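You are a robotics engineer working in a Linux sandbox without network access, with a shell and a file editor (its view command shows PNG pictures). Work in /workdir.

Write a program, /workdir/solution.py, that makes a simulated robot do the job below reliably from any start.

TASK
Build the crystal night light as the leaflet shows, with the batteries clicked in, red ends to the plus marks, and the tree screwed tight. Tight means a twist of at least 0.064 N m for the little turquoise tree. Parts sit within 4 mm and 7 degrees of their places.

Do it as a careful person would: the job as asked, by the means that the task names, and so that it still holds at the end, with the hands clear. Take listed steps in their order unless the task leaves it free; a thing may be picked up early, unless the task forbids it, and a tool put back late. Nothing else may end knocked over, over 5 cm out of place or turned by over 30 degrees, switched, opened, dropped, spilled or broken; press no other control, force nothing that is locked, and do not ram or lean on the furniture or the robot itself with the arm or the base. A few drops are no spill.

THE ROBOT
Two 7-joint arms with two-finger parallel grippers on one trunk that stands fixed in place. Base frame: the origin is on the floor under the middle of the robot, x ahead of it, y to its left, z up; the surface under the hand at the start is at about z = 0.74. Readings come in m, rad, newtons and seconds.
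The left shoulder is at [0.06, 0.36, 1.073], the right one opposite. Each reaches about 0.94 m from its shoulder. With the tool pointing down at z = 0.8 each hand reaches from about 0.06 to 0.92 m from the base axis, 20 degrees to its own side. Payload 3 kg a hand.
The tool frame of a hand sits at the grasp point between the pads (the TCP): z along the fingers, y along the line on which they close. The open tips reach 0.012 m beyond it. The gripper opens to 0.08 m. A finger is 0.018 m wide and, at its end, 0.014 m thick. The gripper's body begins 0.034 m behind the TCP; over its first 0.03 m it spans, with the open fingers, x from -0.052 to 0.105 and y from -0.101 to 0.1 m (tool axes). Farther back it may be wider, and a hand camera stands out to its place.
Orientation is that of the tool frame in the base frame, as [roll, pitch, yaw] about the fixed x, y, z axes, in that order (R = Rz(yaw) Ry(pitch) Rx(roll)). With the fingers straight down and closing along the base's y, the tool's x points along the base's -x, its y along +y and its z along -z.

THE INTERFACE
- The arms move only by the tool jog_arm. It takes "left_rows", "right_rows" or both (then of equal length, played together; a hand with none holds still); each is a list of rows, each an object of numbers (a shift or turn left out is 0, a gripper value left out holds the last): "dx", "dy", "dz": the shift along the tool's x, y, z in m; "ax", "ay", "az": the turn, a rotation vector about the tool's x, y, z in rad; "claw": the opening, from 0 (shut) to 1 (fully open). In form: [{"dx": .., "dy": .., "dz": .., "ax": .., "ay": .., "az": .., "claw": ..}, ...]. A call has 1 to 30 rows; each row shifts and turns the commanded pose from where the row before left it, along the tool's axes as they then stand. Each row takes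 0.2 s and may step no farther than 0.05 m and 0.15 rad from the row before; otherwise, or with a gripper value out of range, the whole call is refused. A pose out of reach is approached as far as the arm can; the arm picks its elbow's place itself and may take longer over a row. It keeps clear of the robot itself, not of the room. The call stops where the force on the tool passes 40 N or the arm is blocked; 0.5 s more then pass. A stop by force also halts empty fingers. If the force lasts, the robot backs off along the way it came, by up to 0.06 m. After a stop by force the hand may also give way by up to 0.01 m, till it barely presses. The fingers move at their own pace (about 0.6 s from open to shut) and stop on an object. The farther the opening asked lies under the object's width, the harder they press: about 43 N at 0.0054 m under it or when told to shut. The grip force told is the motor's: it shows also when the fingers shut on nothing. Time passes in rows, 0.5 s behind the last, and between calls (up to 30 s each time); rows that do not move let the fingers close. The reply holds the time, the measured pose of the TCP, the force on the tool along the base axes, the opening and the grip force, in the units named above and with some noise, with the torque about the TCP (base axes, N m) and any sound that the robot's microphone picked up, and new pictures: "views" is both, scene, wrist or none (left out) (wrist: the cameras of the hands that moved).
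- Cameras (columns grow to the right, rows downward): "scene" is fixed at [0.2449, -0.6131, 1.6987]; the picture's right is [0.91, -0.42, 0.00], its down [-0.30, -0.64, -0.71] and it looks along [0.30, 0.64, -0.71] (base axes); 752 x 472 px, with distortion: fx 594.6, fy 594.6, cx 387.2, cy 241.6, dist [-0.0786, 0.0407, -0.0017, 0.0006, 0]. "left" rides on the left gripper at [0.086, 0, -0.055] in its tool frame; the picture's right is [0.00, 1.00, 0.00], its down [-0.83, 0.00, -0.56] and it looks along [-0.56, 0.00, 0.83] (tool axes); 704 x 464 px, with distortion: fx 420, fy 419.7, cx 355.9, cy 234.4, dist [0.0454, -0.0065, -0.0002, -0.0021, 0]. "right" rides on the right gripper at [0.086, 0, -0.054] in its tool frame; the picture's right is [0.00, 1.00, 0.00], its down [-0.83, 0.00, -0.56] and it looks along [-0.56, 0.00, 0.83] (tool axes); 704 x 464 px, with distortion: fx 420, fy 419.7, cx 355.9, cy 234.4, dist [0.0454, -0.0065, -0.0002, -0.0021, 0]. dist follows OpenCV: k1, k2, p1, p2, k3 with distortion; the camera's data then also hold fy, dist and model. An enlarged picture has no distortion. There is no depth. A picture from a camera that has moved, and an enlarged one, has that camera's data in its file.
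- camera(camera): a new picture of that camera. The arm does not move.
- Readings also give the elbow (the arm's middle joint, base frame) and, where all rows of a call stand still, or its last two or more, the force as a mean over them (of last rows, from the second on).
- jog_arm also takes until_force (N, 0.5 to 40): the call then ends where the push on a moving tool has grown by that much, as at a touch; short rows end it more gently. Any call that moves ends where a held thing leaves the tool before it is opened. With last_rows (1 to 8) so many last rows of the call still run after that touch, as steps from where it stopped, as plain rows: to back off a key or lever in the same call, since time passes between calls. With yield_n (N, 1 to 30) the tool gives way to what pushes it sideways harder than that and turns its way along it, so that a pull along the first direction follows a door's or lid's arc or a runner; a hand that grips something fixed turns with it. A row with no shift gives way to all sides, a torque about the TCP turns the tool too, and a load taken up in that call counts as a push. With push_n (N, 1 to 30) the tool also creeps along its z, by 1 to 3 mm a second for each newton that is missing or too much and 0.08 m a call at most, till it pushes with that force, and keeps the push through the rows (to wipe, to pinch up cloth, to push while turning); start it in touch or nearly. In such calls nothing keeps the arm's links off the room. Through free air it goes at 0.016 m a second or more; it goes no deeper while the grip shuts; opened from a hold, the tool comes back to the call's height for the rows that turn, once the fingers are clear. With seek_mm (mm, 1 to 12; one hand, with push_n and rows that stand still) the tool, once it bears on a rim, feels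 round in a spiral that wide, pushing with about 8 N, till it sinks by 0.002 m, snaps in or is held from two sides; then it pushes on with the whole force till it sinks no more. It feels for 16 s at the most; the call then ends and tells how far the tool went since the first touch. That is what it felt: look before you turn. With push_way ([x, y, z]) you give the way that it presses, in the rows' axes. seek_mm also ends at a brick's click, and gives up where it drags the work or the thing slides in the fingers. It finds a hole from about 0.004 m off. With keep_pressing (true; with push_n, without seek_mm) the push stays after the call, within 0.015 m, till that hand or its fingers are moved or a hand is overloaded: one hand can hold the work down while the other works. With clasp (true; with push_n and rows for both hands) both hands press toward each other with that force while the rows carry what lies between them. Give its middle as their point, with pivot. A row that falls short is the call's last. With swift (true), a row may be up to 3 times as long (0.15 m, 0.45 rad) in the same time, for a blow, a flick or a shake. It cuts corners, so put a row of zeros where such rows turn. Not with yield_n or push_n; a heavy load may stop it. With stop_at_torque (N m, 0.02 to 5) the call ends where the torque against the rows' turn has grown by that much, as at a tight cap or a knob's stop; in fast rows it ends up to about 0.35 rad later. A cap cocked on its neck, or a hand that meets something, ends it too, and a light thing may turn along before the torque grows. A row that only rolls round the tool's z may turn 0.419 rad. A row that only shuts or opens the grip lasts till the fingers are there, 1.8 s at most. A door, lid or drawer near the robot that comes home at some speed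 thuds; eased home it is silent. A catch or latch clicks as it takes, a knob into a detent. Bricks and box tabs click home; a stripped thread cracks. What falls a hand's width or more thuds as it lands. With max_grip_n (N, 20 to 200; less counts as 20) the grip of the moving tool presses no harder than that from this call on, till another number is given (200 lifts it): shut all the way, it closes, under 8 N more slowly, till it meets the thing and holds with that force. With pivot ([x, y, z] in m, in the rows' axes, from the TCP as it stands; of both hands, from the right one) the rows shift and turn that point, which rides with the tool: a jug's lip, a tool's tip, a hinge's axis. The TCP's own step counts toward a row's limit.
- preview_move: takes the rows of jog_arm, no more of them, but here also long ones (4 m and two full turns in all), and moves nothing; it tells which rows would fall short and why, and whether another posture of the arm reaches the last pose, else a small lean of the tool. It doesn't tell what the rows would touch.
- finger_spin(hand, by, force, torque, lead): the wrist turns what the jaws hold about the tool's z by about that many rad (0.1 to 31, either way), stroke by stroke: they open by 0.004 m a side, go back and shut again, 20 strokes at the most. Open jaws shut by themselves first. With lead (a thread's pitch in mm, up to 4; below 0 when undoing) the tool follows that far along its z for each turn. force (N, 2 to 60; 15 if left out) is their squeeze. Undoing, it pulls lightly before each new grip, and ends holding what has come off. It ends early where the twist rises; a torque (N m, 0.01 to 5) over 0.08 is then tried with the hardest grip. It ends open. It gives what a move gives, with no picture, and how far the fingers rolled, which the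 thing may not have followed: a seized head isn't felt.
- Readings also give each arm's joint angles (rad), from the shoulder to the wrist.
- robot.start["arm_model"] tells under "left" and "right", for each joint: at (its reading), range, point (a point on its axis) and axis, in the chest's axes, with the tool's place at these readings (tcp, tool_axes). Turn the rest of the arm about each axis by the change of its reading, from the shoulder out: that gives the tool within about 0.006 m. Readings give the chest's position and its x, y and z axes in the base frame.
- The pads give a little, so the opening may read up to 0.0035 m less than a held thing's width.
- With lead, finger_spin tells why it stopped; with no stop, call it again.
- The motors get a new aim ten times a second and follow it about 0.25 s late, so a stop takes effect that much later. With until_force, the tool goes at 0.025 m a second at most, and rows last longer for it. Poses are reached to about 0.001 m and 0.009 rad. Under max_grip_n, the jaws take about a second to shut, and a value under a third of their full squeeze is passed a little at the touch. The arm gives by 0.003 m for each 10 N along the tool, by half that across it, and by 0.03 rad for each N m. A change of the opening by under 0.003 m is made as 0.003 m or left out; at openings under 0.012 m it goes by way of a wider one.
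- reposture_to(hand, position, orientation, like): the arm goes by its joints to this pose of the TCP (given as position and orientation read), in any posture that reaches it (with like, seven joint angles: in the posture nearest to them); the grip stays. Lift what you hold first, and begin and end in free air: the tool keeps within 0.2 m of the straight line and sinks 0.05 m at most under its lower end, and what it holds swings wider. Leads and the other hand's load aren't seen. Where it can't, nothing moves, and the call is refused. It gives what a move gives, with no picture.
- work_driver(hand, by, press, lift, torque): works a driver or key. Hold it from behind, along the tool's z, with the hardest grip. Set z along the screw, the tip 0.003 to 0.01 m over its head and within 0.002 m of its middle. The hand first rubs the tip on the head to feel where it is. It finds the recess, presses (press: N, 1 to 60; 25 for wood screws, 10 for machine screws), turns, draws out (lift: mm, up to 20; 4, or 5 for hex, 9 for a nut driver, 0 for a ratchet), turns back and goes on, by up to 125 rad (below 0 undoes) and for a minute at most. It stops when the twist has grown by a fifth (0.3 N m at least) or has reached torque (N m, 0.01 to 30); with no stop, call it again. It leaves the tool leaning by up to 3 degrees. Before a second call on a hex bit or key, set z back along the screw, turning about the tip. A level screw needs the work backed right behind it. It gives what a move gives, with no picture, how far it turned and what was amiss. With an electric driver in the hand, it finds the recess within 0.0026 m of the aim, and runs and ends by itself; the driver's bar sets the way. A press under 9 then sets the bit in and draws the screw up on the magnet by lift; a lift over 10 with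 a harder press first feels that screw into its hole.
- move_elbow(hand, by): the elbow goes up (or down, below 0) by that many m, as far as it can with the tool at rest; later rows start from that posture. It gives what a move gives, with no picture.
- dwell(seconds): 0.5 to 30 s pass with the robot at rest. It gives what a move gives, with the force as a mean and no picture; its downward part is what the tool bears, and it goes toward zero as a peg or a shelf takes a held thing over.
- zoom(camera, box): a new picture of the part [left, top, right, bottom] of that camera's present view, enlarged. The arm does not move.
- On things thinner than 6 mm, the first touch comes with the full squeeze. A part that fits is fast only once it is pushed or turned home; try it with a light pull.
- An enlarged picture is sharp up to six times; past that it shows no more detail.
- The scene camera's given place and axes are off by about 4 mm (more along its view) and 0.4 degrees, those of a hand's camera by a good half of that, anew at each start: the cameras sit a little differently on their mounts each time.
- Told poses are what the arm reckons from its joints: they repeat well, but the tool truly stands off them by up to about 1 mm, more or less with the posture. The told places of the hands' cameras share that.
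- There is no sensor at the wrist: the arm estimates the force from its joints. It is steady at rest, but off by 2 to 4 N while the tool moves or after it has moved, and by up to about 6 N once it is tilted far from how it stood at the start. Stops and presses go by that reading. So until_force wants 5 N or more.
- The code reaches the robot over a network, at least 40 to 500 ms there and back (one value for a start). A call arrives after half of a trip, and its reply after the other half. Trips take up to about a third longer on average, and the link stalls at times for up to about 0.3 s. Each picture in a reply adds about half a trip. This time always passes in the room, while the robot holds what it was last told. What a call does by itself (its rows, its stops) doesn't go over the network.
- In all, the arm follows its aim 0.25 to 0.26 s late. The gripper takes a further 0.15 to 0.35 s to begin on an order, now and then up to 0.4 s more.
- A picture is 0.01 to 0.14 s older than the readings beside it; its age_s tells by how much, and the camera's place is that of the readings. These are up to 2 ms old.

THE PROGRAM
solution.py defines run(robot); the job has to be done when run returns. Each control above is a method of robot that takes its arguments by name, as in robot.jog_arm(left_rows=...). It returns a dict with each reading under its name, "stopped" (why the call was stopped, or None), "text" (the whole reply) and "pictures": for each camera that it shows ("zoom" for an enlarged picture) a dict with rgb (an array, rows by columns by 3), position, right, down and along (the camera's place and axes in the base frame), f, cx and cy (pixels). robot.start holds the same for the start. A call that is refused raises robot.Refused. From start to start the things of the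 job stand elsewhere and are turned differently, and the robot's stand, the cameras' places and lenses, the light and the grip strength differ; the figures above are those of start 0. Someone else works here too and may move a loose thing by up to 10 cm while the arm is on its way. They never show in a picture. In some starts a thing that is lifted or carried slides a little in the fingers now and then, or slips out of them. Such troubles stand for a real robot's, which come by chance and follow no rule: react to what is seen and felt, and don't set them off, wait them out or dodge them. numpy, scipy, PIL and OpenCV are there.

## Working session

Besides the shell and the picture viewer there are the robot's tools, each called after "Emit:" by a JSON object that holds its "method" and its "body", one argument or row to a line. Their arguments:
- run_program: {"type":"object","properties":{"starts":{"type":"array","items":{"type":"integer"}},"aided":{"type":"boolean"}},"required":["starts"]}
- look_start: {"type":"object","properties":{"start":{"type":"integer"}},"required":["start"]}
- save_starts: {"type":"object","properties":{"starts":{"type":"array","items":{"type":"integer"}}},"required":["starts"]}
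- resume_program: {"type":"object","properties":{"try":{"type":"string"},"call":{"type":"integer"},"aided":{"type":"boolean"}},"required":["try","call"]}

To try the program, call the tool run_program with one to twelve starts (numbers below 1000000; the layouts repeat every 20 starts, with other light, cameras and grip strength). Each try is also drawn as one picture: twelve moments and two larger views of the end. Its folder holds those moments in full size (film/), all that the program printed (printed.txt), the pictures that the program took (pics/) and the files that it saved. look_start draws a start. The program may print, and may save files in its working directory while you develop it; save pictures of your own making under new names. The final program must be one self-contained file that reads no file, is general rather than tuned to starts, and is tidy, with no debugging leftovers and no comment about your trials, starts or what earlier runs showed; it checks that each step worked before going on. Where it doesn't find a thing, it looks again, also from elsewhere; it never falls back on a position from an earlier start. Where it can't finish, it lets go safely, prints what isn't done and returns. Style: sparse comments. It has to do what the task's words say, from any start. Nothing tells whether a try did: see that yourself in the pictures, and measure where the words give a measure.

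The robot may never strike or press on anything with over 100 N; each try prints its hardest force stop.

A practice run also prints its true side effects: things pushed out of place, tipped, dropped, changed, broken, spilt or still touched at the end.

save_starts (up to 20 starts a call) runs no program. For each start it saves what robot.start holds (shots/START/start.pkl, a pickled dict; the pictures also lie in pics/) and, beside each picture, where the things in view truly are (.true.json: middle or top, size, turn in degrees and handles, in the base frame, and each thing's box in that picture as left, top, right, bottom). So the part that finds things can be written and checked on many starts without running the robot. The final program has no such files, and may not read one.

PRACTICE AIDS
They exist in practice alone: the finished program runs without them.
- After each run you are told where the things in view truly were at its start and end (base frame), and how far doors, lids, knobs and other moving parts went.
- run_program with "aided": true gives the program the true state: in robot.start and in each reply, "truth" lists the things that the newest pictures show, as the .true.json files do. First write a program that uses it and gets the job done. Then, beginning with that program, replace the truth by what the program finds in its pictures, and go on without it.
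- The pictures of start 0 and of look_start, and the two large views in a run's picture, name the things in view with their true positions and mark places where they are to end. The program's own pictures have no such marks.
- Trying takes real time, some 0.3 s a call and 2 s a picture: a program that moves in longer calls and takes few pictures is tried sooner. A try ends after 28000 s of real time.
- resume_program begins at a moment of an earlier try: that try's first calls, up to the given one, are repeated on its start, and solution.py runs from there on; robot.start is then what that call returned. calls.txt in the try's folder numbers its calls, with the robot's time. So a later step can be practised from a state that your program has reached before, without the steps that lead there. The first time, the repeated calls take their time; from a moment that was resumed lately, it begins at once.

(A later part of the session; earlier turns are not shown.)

```bash
cd /workdir && wc -l src/* && ls runs | tail -15
```

```text
   147 src/a_geom.py
   243 src/b_vision.py
   181 src/c_parts.py
   225 src/d_arm.py
   294 src/e_scene.py
   228 src/f_plan.py
   596 src/g_build.py
    91 src/w_debug.py
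  2005 total
044_start80
044_start81
044_start82
045_start83
045_start84
045_start85
045_start86
045_start87
045_start88
045_start89
045_start90
045_start91
045_start92
045_start93
045_start94
```

```bash
cd /workdir && cat src/g_build.py
```

```text
# ---------------------------------------------------------------- the job

# Heights over the seat in mm: where a part arrives, where it can first touch, and from where on it may sit tight.
# Then the forces that press it home, and how far the fingers open to leave it.
Fitting = namedtuple('Fitting', 'over entry snug pushes slack')
FITTINGS = {
    BATTERY: Fitting(38, 12, 7.5, (14, 20, 26), 0), BOARD: Fitting(35, 7, 2.5, (12,), 12),
    COVER: Fitting(60, 26, 2.5, (12,), 12), CRYSTAL: Fitting(42, 8, 4, (12,), 10),
    TREE: Fitting(45, 10, 6.5, (5,), 12), CASE: Fitting(150, 50, 3, (8,), 12),
}
STEPS = [BATTERY] * 3 + [BOARD, COVER] + [CRYSTAL] * 4 + [TREE, CASE]
SLIGHT_LEANS = (0, -10, 10, -20, 20)
STEEP_LEANS = (-55, -48, -40, -32, -24, 24, 32, 40, 48, 55)
OUTLOOK = (0.19, 0.34, 0.5, 6)
STROKE = 1.6
HELP = 3.5
MOST_MOVES, MOST_SETBACKS = 60, 14


def camera_over(x, y, z, pitch):
    """The tool pose for a camera at this place, looking down and so many degrees ahead."""
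    return shift(x, y, z) @ turn(Y, (34.2 - pitch) * DEG) @ DOWN @ pose(-CAMERA[:3, 3])


class Builder:
    def __init__(self, robot):
        self.robot = robot
        self.scene = Scene()
        left, right = Arm(robot, 'left'), Arm(robot, 'right')
        self.main, self.helper = Planner(left, right, self.scene), Planner(right, left, self.scene)
        self.planner, self.arm = self.main, left
        self.load = None
        self.grip, self.load_width = pose(), 0.0
        self.aim = self.arm.q
        self.hover = 0.0
        self.clearings = 0

    # ---- moving and looking

    def carried(self):
        return Thing(self.load.kind, self.arm.T @ self.load.T)

    def travel(self, q):
        self.aim, self.hover = q, 0.0
        for stop in self.planner.route(q, self.load):
            self.arm.swing(stop)
            self.check_grip()
        self.hover = self.arm.T[2, 3]

    def use(self, planner):
        """Hands the work over to this planner's arm."""
        if planner is not self.planner:
            self.travel(self.arm.parked)
            self.planner, self.arm, self.hover = planner, planner.arm, 0.0
        if not self.arm.calibrated:
            self.calibrate(self.overview([(0.13, 0.5, 0.42, 10)]))

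    def visit(self, tools):
        """Goes to the first of these poses that can be had with room to spare."""
        tools, boxes = np.array(tools), self.planner.obstacles()
        q, cost = self.planner.postures(tools, tools, boxes)
        good = (cost < 4) & (self.planner.hand_room(tools, self.arm.width, boxes) > 15 * MM)
        if self.load:
            good &= self.planner.load_room(tools, self.load, boxes) > 20 * MM
        if good.any():
            self.travel(q[np.argmax(good)])
        return good.any()

    def overview(self, stations):
        scene, views = self.scene, []
        corner = np.array([scene.front, scene.left, scene.table])
        for ahead, aside, height, pitch in stations:
            if self.visit([camera_over(*corner + (ahead + d, -aside, height), pitch - 150 * min(d, 0))
                           for d in (0, 0.04, -0.04, -0.08, -0.12)]):
                view = self.arm.look(self.carried().boxes() if self.load else [])
                pixels = view.project(grid(range(50, 400, 8), range(-600, -30, 8), [0]) + corner)
                pixels = pixels[view.frames(pixels) & pick_pixels(view.clear, pixels)]
                grey = np.median(pick_pixels(view.rgb, pixels), 0)
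                view.balance(grey)
                self.arm.grey = self.arm.grey * grey / grey.mean()
                views.append(view)
        return views

    def survey(self, elsewhere=0):
        stations = np.array([(0.13, 0.24, 0.48, 12), (0.3, 0.2, 0.48, 18), (0.27, 0.52, 0.48, 12), (0.13, 0.58, 0.48, 12)])
        stations += np.array([(0, 0, 0, 0), (0.06, 0.07, -0.06, -8), (-0.03, -0.04, 0.05, 0)])[elsewhere % 3]
        if abs(self.arm.T[1, 3] - self.scene.left) > 0.4:
            stations = stations[::-1]
        views = self.overview(stations)
        self.scene.update(views, self.load)
        return views

    def close_view(self, distance, yaw, lean):
        """A view of the base or its cover from about this distance and direction, if the arm can go there."""
        aims = [pose(self.scene.carrier.middle) @ turn(Z, yaw * k * DEG) @ turn(Y, lean * k * DEG) @ DOWN
                @ pose(-CAMERA[:3, 3] - (distance + d) * CAMERA[:3, 2]) for d in (0, 0.06) for k in (1, 0.7, 0.4)]
        return [self.arm.look()] if self.visit(aims) else []

    def calibrate(self, far_views):
        """Finds how the camera truly sits on the hand, from views of the base or its cover."""
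        base, others = self.scene.carrier, self.scene.screens(self.scene.carrier)
        close = [view for station in ((0.17, 0, -22), (0.15, 70, 0), (0.15, -70, 0), (0.24, 0, 20))
                 for view in self.close_view(*station)]
        for mount in [CAMERA @ shift(z=depth * MM) for depth in (0, 7, -7, 14, -14)] if close else []:
            mount, T = fit_mount(far_views + close, base.kind.shapes, base.T, mount, others)
            shares = np.array([agreement([view], base.kind.shapes, T, 0.8 * MM, others) for view in close])
            log('calibration', step_of(inv(CAMERA) @ mount) / MM, step_of(inv(base.T) @ T) / MM, shares)
            if (shares > 0.5).sum() >= max(len(close) - 1, 2):
                self.arm.mount, self.arm.calibrated = mount, True
                return self.scene.move_carrier(T)
        raise Trouble(f'the views of the {base.kind.name} disagree')

    def prepare(self, elsewhere):
        self.helper.arm.swing(self.helper.arm.parked)
        self.arm.mount = CAMERA @ shift(z=(0, 7, -7)[elsewhere % 3] * MM)
        self.scene.find_borders(self.overview([(0.17, 0.18, 0.47, 0), (0.3, 0.16, 0.47, 15)]))
        views = self.survey(elsewhere)
        if not self.scene.carrier:
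            raise Trouble('the base is not seen')
        self.calibrate(views)
        self.scene.fixed, self.scene.loose = [], []
        self.scene.update(views)
        self.scene.find_borders(views)
        if any(self.scene.missing(kind) for kind in (LEAFLET, STAND, BLOCK, REST)):
            self.survey(elsewhere + 1)

    def inspect(self, views, thing, anew=False):
        """Corrects a loose thing's pose from close views; anew, also which way round it lies."""
        kind, others, propped = thing.kind, self.scene.screens(thing), self.scene.propped(thing)
        T = (best_twin if anew else refine)(views, kind, thing.T, propped, others, (1.5, 0.8, 0.6))
        share = agreement(views, kind.shapes, T, 0.5 * MM, others)
        latest = agreement(views[-1:], kind.shapes, T, MM, others)
        log('inspect', kind.name, propped, np.array([share, latest]), change(thing, T))
        if min(share, latest) < 0.35:
            thing.merit = 0
            raise Trouble(f'the {kind.name} is not where it was')
        thing.T = T

    def glance(self):
        """Looks whether everything is still in its place, and surveys the table if not."""
        scene = self.scene
        views = self.overview([OUTLOOK])
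        things = [scene.carrier] + scene.loose + [thing for thing in scene.fitted if thing.kind is CRYSTAL]
        DBG['gone'] = []
        changed = not views or any(thing.merit and scene.gone(views, thing) for thing in things)
        log('glance', changed, *[g for g in DBG['gone'] if changed or float(g[4:8]) < 0.45 or int(g[9:]) > 2])
        if changed:
            self.survey()

    def check_carrier(self, view, slack, least):
        carrier = self.scene.carrier
        others = self.scene.screens(carrier) + (screens([self.carried()]) if self.load else [])
        T = fit([view], carrier.kind.shapes, carrier.T, carrier.T, leeway(slack, 0, 0, slack),
                (2 * slack, slack, 1, 0.6), others)
        share = agreement([view], carrier.kind.shapes, T, MM, others)
        log('carrier', round(share, 2), change(carrier, T))
        if share < least or wrong_way_round(view, Thing(carrier.kind, T), others):
            raise Trouble(f'the {carrier.kind.name} is not where it was')
        self.scene.move_carrier(T)

    def check_crystals(self):
        """A crystal that leans in its socket counts as loose again."""
        scene = self.scene
        for view in self.close_view(0.26, 0, 30):
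            self.check_carrier(view, 3, 0.4)
            for thing in [thing for thing in scene.fitted if thing.kind is CRYSTAL]:
                others = scene.screens(thing)
                poses = [fit([view], CRYSTAL.shapes, thing.T @ tilt, thing.T, leeway(0.7, 0.5, 6, 10), (5, 3, 1.5, 1), others)
                         for tilt in [pose()] + [turn(axis, 14 * DEG) for axis in unit(ring(1, 0, n=6))]]
                shares = [agreement([view], CRYSTAL.shapes, T, MM, others) for T in poses]
                T = poses[np.argmax(np.add(shares, [0.15 * (lean_of(T) < 6 * DEG) for T in poses]))]
                log('upright', np.array(shares), step_of(inv(thing.T) @ T) / leeway(1, 1, 1, 1))
                if lean_of(T) > 6 * DEG and max(shares) > 0.5:
                    scene.fitted.remove(thing)
                    scene.loose.append(Thing(CRYSTAL, T))

    def slipped(self):
        return self.load and self.arm.width < self.load_width - 6 * MM

    def check_grip(self):
        if self.slipped():
            name, self.load = self.load.kind.name, None
            raise Trouble(f'the {name} slipped out of the fingers')

    def measure_load(self, view):
        """Measures how the thing lies in the fingers, also after a slide. Tells whether it is seen there."""
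        self.check_grip()
        load, tool = self.load, self.arm.T
        play = np.array([3 * MM, 0.5 * MM, 1.5 * MM, 0.5 * DEG, 4 * DEG, 1.5 * DEG])
        wanted = len(visible_outline(view, load.kind.shapes, tool @ self.grip, ())[0])
        options, enough = [], np.clip(load.merit - 0.11, 0.66, 0.75)
        for sag, swing in product((0, 6 * MM, 12 * MM), np.array((0, -12, 12, -26, 26)) * DEG):
            start = raised(tool @ turn(Y, swing) @ self.grip, -sag)
            held = inv(tool) @ fit([view], load.kind.shapes, start, tool, play, (6, 3, 1.5, 0.8, 0.6))
            share = agreement([view], load.kind.shapes, tool @ held, MM, wanted=wanted)
            step = step_of(held @ inv(self.grip)) / leeway(1, 1, 1, 1)
            slide, sideways = np.linalg.norm(step), np.linalg.norm(tool[:2, :3] @ step[:3])
            options.append((share - 0.012 * slide - 0.025 * max(sideways - 1.5, 0), share, slide, held))
            if options[-1][0] > enough:
                break
        _, share, slide, held = max(options, key=lambda option: option[0])
        log('load', load.kind.name, round(share, 2), step_of(held @ inv(self.grip)) / leeway(1, 1, 1, 1), len(options) if len(options) > 1 else '')
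        if share > 0.4:
            load.T, load.merit, self.grip = held, share, held if slide > 4 else self.grip
        return share > 0.4

    def check_load(self, view):
        if not self.measure_load(view) or wrong_way_round(view, self.carried()):
            raise Misfit(f'the {self.load.kind.name} is not in the fingers as it was taken')

    # ---- what to move where

    def to_do(self):
        done = [thing.kind.name for thing in self.scene.fitted + [self.scene.carrier] if thing]
        return [kind for k, kind in enumerate(STEPS) if done.count(kind.name) <= STEPS[:k].count(kind)]

    def due(self):
        return next(iter(self.to_do()), None)

    def seats(self, kind):
        """The free seats for this kind, on the base or the cover."""
        if kind is BATTERY:
            seats = [along((0, y * MM, BATTERY_SEAT * MM), X) @ turn(Z, roll * DEG) for y in BAYS for roll in (0, -10, 10)]
        elif kind is CRYSTAL:
            seats = [T for x, y in SOCKETS for T in spun(flat(np.array((x, y, COVER_TOP - SOCKET_DEPTH)) * MM, np.pi / 2), 6)]
        else:
            height, order = {BOARD: (BOARD_SEAT, 1), COVER: (PLINTH, 4), TREE: (BOSS_TOP, 24), CASE: (0, 4)}[kind]
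            seats = spun(shift(z=height * MM), order)
        seats = [self.scene.carrier.T @ T for T in seats]
        free = [T for T in seats if all(apart(T, other.T) > 10 * MM for other in self.scene.fitted if other.kind is kind)]
        return free[:3] if kind is BATTERY and len(free) == len(seats) else free

    def to_seat(self, thing):
        fitting, lying = FITTINGS[thing.kind], lean_of(thing.T) > 0.5
        special = {TREE: (), CRYSTAL: (-24, -32, -40)} if lying else {TREE: (0,)}
        seats, leans = self.seats(thing.kind), special.get(thing.kind, SLIGHT_LEANS)
        stroke = STROKE if thing.kind is TREE else 0
        return Errand(seats, fitting.over * MM, leans, fitting.slack * MM, stroke, np.zeros(len(seats)))

    def to_table(self, thing, *more_rests):
        """Errands that leave the thing in a roomy place, standing rather than lying."""
        for rest in thing.kind.rests + more_rests:
            middle = carry(rest, thing.kind.middle) * (1, 1, 0)
            radius = np.linalg.norm((carry(rest, thing.kind.skin) - middle)[:, :2], axis=1).max()
            goals = [T @ pose(-middle) @ rest for spot in self.main.free_spots(thing, radius) for T in spun(pose(spot), 12)]
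            tipping = abs(lean_of(rest) - lean_of(thing.T)) > 0.5
            leans = STEEP_LEANS if tipping else SLIGHT_LEANS + (-32, 32)
            risks = 20 * self.scene.brink([goal[0, 3] for goal in goals])
            yield Errand(goals, 45 * MM, leans, 12 * MM, 0, risks - risks.min(initial=np.inf))

    def best_plan(self, moves):
        """The cheapest plan for any of these things and errands. The helper steps in only where that pays."""
        plans = [plan for move in moves if (plan := self.main.plan(*move))]
        if all(plan.cost > HELP + 2 for plan in plans):
            plans += [plan._replace(cost=plan.cost + HELP) for move in moves if (plan := self.helper.plan(*move))]
        return min(plans, key=lambda plan: plan.cost, default=None)

    def handy(self, thing):
        """Whether the job could go on with the thing lying like this."""
        self.scene.loose.append(thing)
        if thing.kind is self.due():
            better = [errand for errand, rest in zip(self.to_table(thing), thing.kind.rests)
                      if lean_of(rest) < lean_of(thing.T) - 0.5]
            moves = [(thing, errand) for errand in [self.to_seat(thing), *better]]
        else:
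            moves = [(part, errand) for part in self.scene.of(self.due())
                     for errand in [self.to_seat(part), *self.to_table(part)]]
        possible = any(planner.plan(*move) for planner in (self.main, self.helper) for move in moves)
        self.scene.loose.remove(thing)
        return possible

    def aside(self, things):
        """A plan that moves one of these things to a roomy place."""
        rounds = zip(*[[(thing, errand) for errand in self.to_table(thing)] for thing in things])
        return next(filter(None, map(self.best_plan, rounds)), None)

    def clear_lamp(self):
        """A plan for a part that would be hard to get at once the lamp stands tall beside it."""
        scene, lamp = self.scene, self.scene.lamp()
        for thing in scene.of(TREE) + scene.of(CRYSTAL):
            if thing.merit and apart(pose(thing.middle), lamp.T) < 0.19:
                scene.fixed.append(lamp)
                later = self.aside([thing])
                scene.fixed.remove(lamp)
                now = (not later or later.cost > 7) and self.aside([thing])
                if now and (not later or later.cost > now.cost + 2):
                    return now
        return None

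    def choose(self, kind):
        """A plan for the part that is due, or else for one that is in the way."""
        def for_itself():
            return self.best_plan([(thing, self.to_seat(thing)) for thing in wanted]) or self.aside(wanted)

        if kind is COVER and self.clearings < 3 and (plan := self.clear_lamp()):
            self.clearings += 1
            return plan
        wanted = [thing for thing in self.scene.of(kind) if thing.merit]
        if not wanted:
            raise Trouble(f'no {kind.name} is seen')
        plan = for_itself()
        neighbours = [other for other in self.scene.loose if other.kind.holds and other.merit and other not in wanted]
        neighbours.sort(key=lambda other: min(box.gap(thing.middle) for thing in wanted for box in other.boxes()))
        for other in [] if plan else neighbours[:4]:
            self.scene.loose.remove(other)
            freed = for_itself()
            self.scene.loose.append(other)
            plan = freed and self.aside([other])
            if plan:
                break
        plan = plan or next((sweep for planner in (self.main, self.helper) for thing in wanted
                             if (sweep := planner.sweep(thing))), None)
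        if not plan:
            raise Trouble(f'the hands cannot get at the {kind.name}')
        return plan

    # ---- handling

    def take(self, plan):
        self.use(plan.planner)
        arm, thing, views = self.arm, plan.thing, []
        for attempt in range(3):
            log('== take', thing.kind.name + '_R' * (arm.hand == 'right'), round(plan.cost, 1), thing.middle / MM, 'lean', round(180 - lean_of(thing.T @ plan.grasp) / DEG), plan.width, plan.opening)
            self.travel(plan.posture)
            arm.open(plan.opening)
            views, expected = views + [arm.look()], thing.T
            self.inspect(views, thing, anew=attempt == 0)
            if apart(thing.T, expected) < 2.5 * MM and angle_between(thing.T, expected) < 4 * DEG:
                break
            plan = self.planner.plan(thing, plan.errand)
            if not plan:
                raise Trouble(f'the hand cannot get at the {thing.kind.name}')
        else:
            raise Trouble(f'the {thing.kind.name} does not keep its place')
        arm.reach(backed(thing.T @ plan.grasp, 27 * MM), stride=6 * MM)
        self.inspect(views + [arm.look()], thing)
        grasp = thing.T @ plan.grasp
        arm.glide(backed(grasp, 16 * MM), 3 * MM, until_force=9)
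        arm.glide(grasp, 2.5 * MM, until_force=9)
        if apart(arm.T, grasp) > 2.5 * MM:
            raise Stuck(f'the fingers did not get down to the {thing.kind.name}')
        arm.shut(thing.kind.squeeze)
        if not -5.5 * MM < arm.width - plan.width < 3 * MM:
            arm.open(plan.opening)
            raise Stuck(f'the fingers missed the {thing.kind.name}')
        held = inv(arm.T) @ thing.T
        held[1, 3] -= carry(held, plan.grasp[:3, 3])[1]
        self.load, self.grip, self.load_width = Thing(thing.kind, held), held, arm.width
        self.scene.loose.remove(thing)
        arm.glide(raised(arm.T, 15 * MM), 4 * MM)
        self.check_grip()
        arm.reach(raised(arm.T, 25 * MM), 3 * MM)
        self.check_load(arm.look())

    def sweep(self, plan):
        self.use(plan.planner)
        arm, thing = self.arm, plan.thing
        log('== sweep', thing.kind.name, round(plan.cost, 1), thing.middle / MM, plan.stroke / MM)
        self.travel(plan.posture)
        expected = thing.middle
        self.inspect([arm.look()], thing)
        start = pose(thing.middle - expected) @ plan.tool
        arm.shut(20)
        arm.reach(backed(start, 27 * MM), stride=6 * MM, until_force=9)
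        arm.glide(start, 2.5 * MM, until_force=7)
        if apart(arm.T, start) > 4 * MM:
            raise Stuck(f'the fingers did not get down beside the {thing.kind.name}')
        arm.glide(pose(plan.stroke) @ arm.T, 2 * MM, until_force=6)
        arm.glide(pose(-3 * MM * unit(plan.stroke)) @ arm.T)
        self.back_off()
        self.use(self.main)
        self.survey()

    def let_go(self, slack):
        arm = self.arm
        arm.open(arm.width + max(slack, 4.5 * MM))
        thing, self.load = self.carried(), None
        clear = backed(arm.T, HOVER)
        arm.glide(backed(arm.T, 20 * MM), 4 * MM)
        arm.reach(clear, 3 * MM)
        return thing

    def set_down(self, goal):
        arm = self.arm
        self.measure_load(arm.look())
        home = goal @ inv(self.load.T)
        arm.reach(raised(home, 30 * MM), 3 * MM, stride=5 * MM, until_force=12)
        arm.lower(raised(home, -3 * MM))
        self.check_grip()
        thing = self.let_go(12 * MM)
        thing.T = goal
        self.scene.loose.append(thing)
        self.inspect([arm.look()], thing)

    def line_up(self, place):
        """Brings the load right over its place on the carrier, by sight of both. Tells the tool's pose there."""
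        arm, scene, fitting = self.arm, self.scene, FITTINGS[self.load.kind]
        for height, slack, least in ((fitting.over, 3, 0.4), (fitting.entry + 8, 1, 0.2)):
            for _ in range(3):
                held = self.load.T
                arm.reach(raised(scene.carrier.T @ place @ inv(held), height * MM), stride=8 * MM)
                view = arm.look()
                self.check_load(view)
                self.check_carrier(view, slack, least)
                home = scene.carrier.T @ place @ inv(self.load.T)
                fits = self.planner.hand_room(home[None], arm.width, self.planner.obstacles())[0] > -2 * MM
                steady = angle_between(held, self.load.T) < 4 * DEG
                if steady or not fits:
                    break
            if not (steady and fits):
                raise Misfit(f'the {self.load.kind.name} lies badly in the fingers')
        return home

    def insert(self, home):
        """Lowers the load by feel and presses it home. Tells whether it went in."""
        arm, fitting = self.arm, FITTINGS[self.load.kind]
        arm.snapped = False
        for height in (fitting.entry + 5, fitting.entry + 2, -1.5):
            if not arm.glide(raised(home, height * MM), 1.3 * MM, until_force=7):
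                break
        log('height', (arm.T[:3, 3] - home[:3, 3]) / MM)
        self.check_grip()
        if arm.T[2, 3] - home[2, 3] > (fitting.entry + 4) * MM:
            return False
        if arm.T[2, 3] - home[2, 3] > fitting.snug * MM:
            arm.push(fitting.pushes[0], seek_mm=3)
        for force in fitting.pushes:
            if arm.snapped or arm.T[2, 3] - home[2, 3] > fitting.snug * MM:
                break
            arm.push(force)
        log('height', (arm.T[:3, 3] - home[:3, 3]) / MM)
        self.check_grip()
        return -4 * MM < arm.T[2, 3] - home[2, 3] < fitting.snug * MM

    def click_in(self, battery):
        """Presses the battery down with shut fingers. Tells whether it snapped in or lies as low as it should."""
        arm, axis = self.arm, battery.T[:3, 2]
        axes = arm.T[:3, :3]
        way = unit(axes[:, 2] - axis * (axis @ axes[:, 2]))
        standoff = 7.16 * MM + np.abs(way @ axes) @ (9 * MM, 14 * MM, TIP)
        arm.shut(40)
        for offset, force in ((0, 22), (0, 30), (-8 * MM, 30), (8 * MM, 30)):
            top = pose(battery.middle + offset * axis - standoff * way, axes)
            arm.reach(raised(top, 15 * MM))
            arm.glide(top, 1.3 * MM, until_force=7)
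            arm.push(force)
            proud = (top[:3, 3] - arm.T[:3, 3]) @ way
            log('top', proud / MM)
            arm.glide(raised(arm.T, 20 * MM), 4 * MM)
            if arm.snapped or proud < 1.5 * MM:
                break
        arm.reach(raised(top, 50 * MM), 3 * MM)
        arm.open(0.04)
        return arm.snapped or proud < 1.5 * MM

    def screw_tight(self, seat):
        """Turns the tree, stroke by stroke, until the twist rises at the end of its thread."""
        arm = self.arm
        start = flat(carry(seat, (0, 0, 60.3 * MM)), yaw_of(arm.T @ DOWN)) @ DOWN
        log('upright', step_of(inv(arm.T) @ start) / leeway(1, 1, 1, 1))
        if apart(arm.T, start) > 2 * MM or angle_between(arm.T, start) > 1.5 * DEG:
            arm.open(arm.width + 12 * MM)
            arm.reach(start, stride=2 * MM, until_force=9)
        rolled = arm.spin(STROKE)
        while not arm.stopped and rolled < 36:
            arm.reach(raised(start, arm.T[2, 3] - start[2, 3]))
            rolled += max(arm.spin(STROKE), 0.5)
        log('rolled', rolled, arm.stopped)
        if rolled < 10 or 'twist' not in (arm.stopped or ''):
            for _ in range(int(min(rolled, 19) / STROKE) + 2):
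                arm.open(0.062)
                arm.reach(raised(start, arm.T[2, 3] - start[2, 3]) @ turn(Z, STROKE))
                arm.spin(-STROKE)
            self.let_go(12 * MM)
            raise Trouble('the tree did not screw down')

    def install(self, seat):
        kind, scene = self.load.kind, self.scene
        place = inv(scene.carrier.T) @ seat
        if not any(self.insert(self.line_up(place)) for _ in range(3)):
            raise Misfit(f'the {kind.name} does not go in')
        seat = scene.carrier.T @ place
        if kind is TREE:
            self.screw_tight(seat)
        thing = self.let_go(FITTINGS[kind].slack * MM)
        thing.T = seat
        scene.loose.append(thing)
        if kind is BATTERY and not (self.arm.snapped or self.click_in(thing)):
            raise Trouble('the battery did not click in')
        view, others = self.arm.look(), scene.screens(thing)
        T = refine([view], kind, seat, False, others, (1.5, 0.8, 0.6))
        share = agreement([view], kind.shapes, T, MM, others)
        log('seated', kind.name, round(share, 2), change(thing, T))
        if share < 0.4 or apart(T, seat) > 4 * MM or wrong_way_round(view, thing, others):
            raise Trouble(f'the {kind.name} is not in its place')
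        scene.loose.remove(thing)
        if kind is COVER:
            thing, scene.carrier = scene.carrier, Thing(SET_COVER, T)
        scene.fitted.append(thing)

    def deliver(self, installing=True):
        """Installs the load if it is due and the hand fits there; else sets it on the table."""
        thing = self.carried()
        straight = thing.kind is not TREE or lean_of(self.load.T) > 165 * DEG
        if installing and thing.kind is self.due() and straight:
            for seat, posture in self.planner.deliveries(self.load, self.to_seat(thing)):
                self.travel(posture)
                return self.install(seat)
        hanging = DOWN @ self.load.T
        hanging = raised(hanging, max(-carry(hanging, thing.kind.skin)[:, 2].min(), TIP + MM))
        for errand in self.to_table(thing, hanging):
            ways = self.planner.deliveries(self.load, errand)
            if ways:
                goal, posture = next((way for way in ways[::2] if self.handy(Thing(thing.kind, way[0]))), ways[-1])
                self.travel(posture)
                return self.set_down(goal)
        raise Trouble(f'there is no place for the {thing.kind.name}')

    # ---- the whole job

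    def back_off(self):
        """Draws the hand out of whatever it was doing, up to the height at which it arrived."""
        arm = self.arm
        depth = self.hover - arm.T[2, 3]
        if depth > 5 * MM:
            arm.glide((raised if self.load else backed)(arm.T, depth), 6 * MM)

    def recover(self, trouble, attempt):
        self.back_off()
        if self.slipped():
            self.load = None
        elif isinstance(trouble, Stuck):
            self.planner.shunned.append(self.aim)
        if self.load and isinstance(trouble, Misfit):
            self.deliver(installing=False)
        if self.main.arm.calibrated:
            self.use(self.planner if self.load else self.main)
            self.survey(attempt)
            report(self)

    def build(self):
        trouble, setbacks = None, 0
        for _ in range(MOST_MOVES):
            try:
                if trouble:
                    self.recover(trouble, setbacks)
                    trouble = None
                if not self.main.arm.calibrated:
                    self.prepare(setbacks)
                    report(self)
                if not self.due():
                    return
                if not self.load:
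                    self.use(self.main)
                    self.glance()
                    if self.due() in (TREE, CASE):
                        self.check_crystals()
                    plan = self.choose(self.due())
                    if isinstance(plan, Sweep):
                        self.sweep(plan)
                        continue
                    self.take(plan)
                self.deliver()
            except (Trouble, self.robot.Refused) as error:
                print('Setback:', error)
                trouble, setbacks = error, setbacks + 1
                if setbacks > MOST_SETBACKS:
                    return

    def empty_hand(self):
        if self.load:
            self.deliver(installing=False)

    def lower_load(self):
        """The last way to let go: straight down, by feel."""
        if self.load:
            gap = carry(self.carried().T, self.load.kind.skin)[:, 2].min() - self.scene.table
            self.arm.lower(raised(self.arm.T, -gap - 3 * MM))
            self.let_go(12 * MM)

    def withdraw(self):
        if self.main.arm.calibrated:
            self.use(self.main)
            self.overview([OUTLOOK])

    def wind_up(self):
        """Sets down what is still in the fingers, takes the hands away and says what is left to do."""
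        for step in (self.back_off, self.empty_hand, self.lower_load, self.back_off, self.withdraw):
            try:
                step()
            except (Trouble, self.robot.Refused) as error:
                print('Setback:', error)
        left = ', '.join(kind.name for kind in self.to_do())
        print(f'Not done; still to be fitted: {left}.' if left else 'The night light is built.')
```

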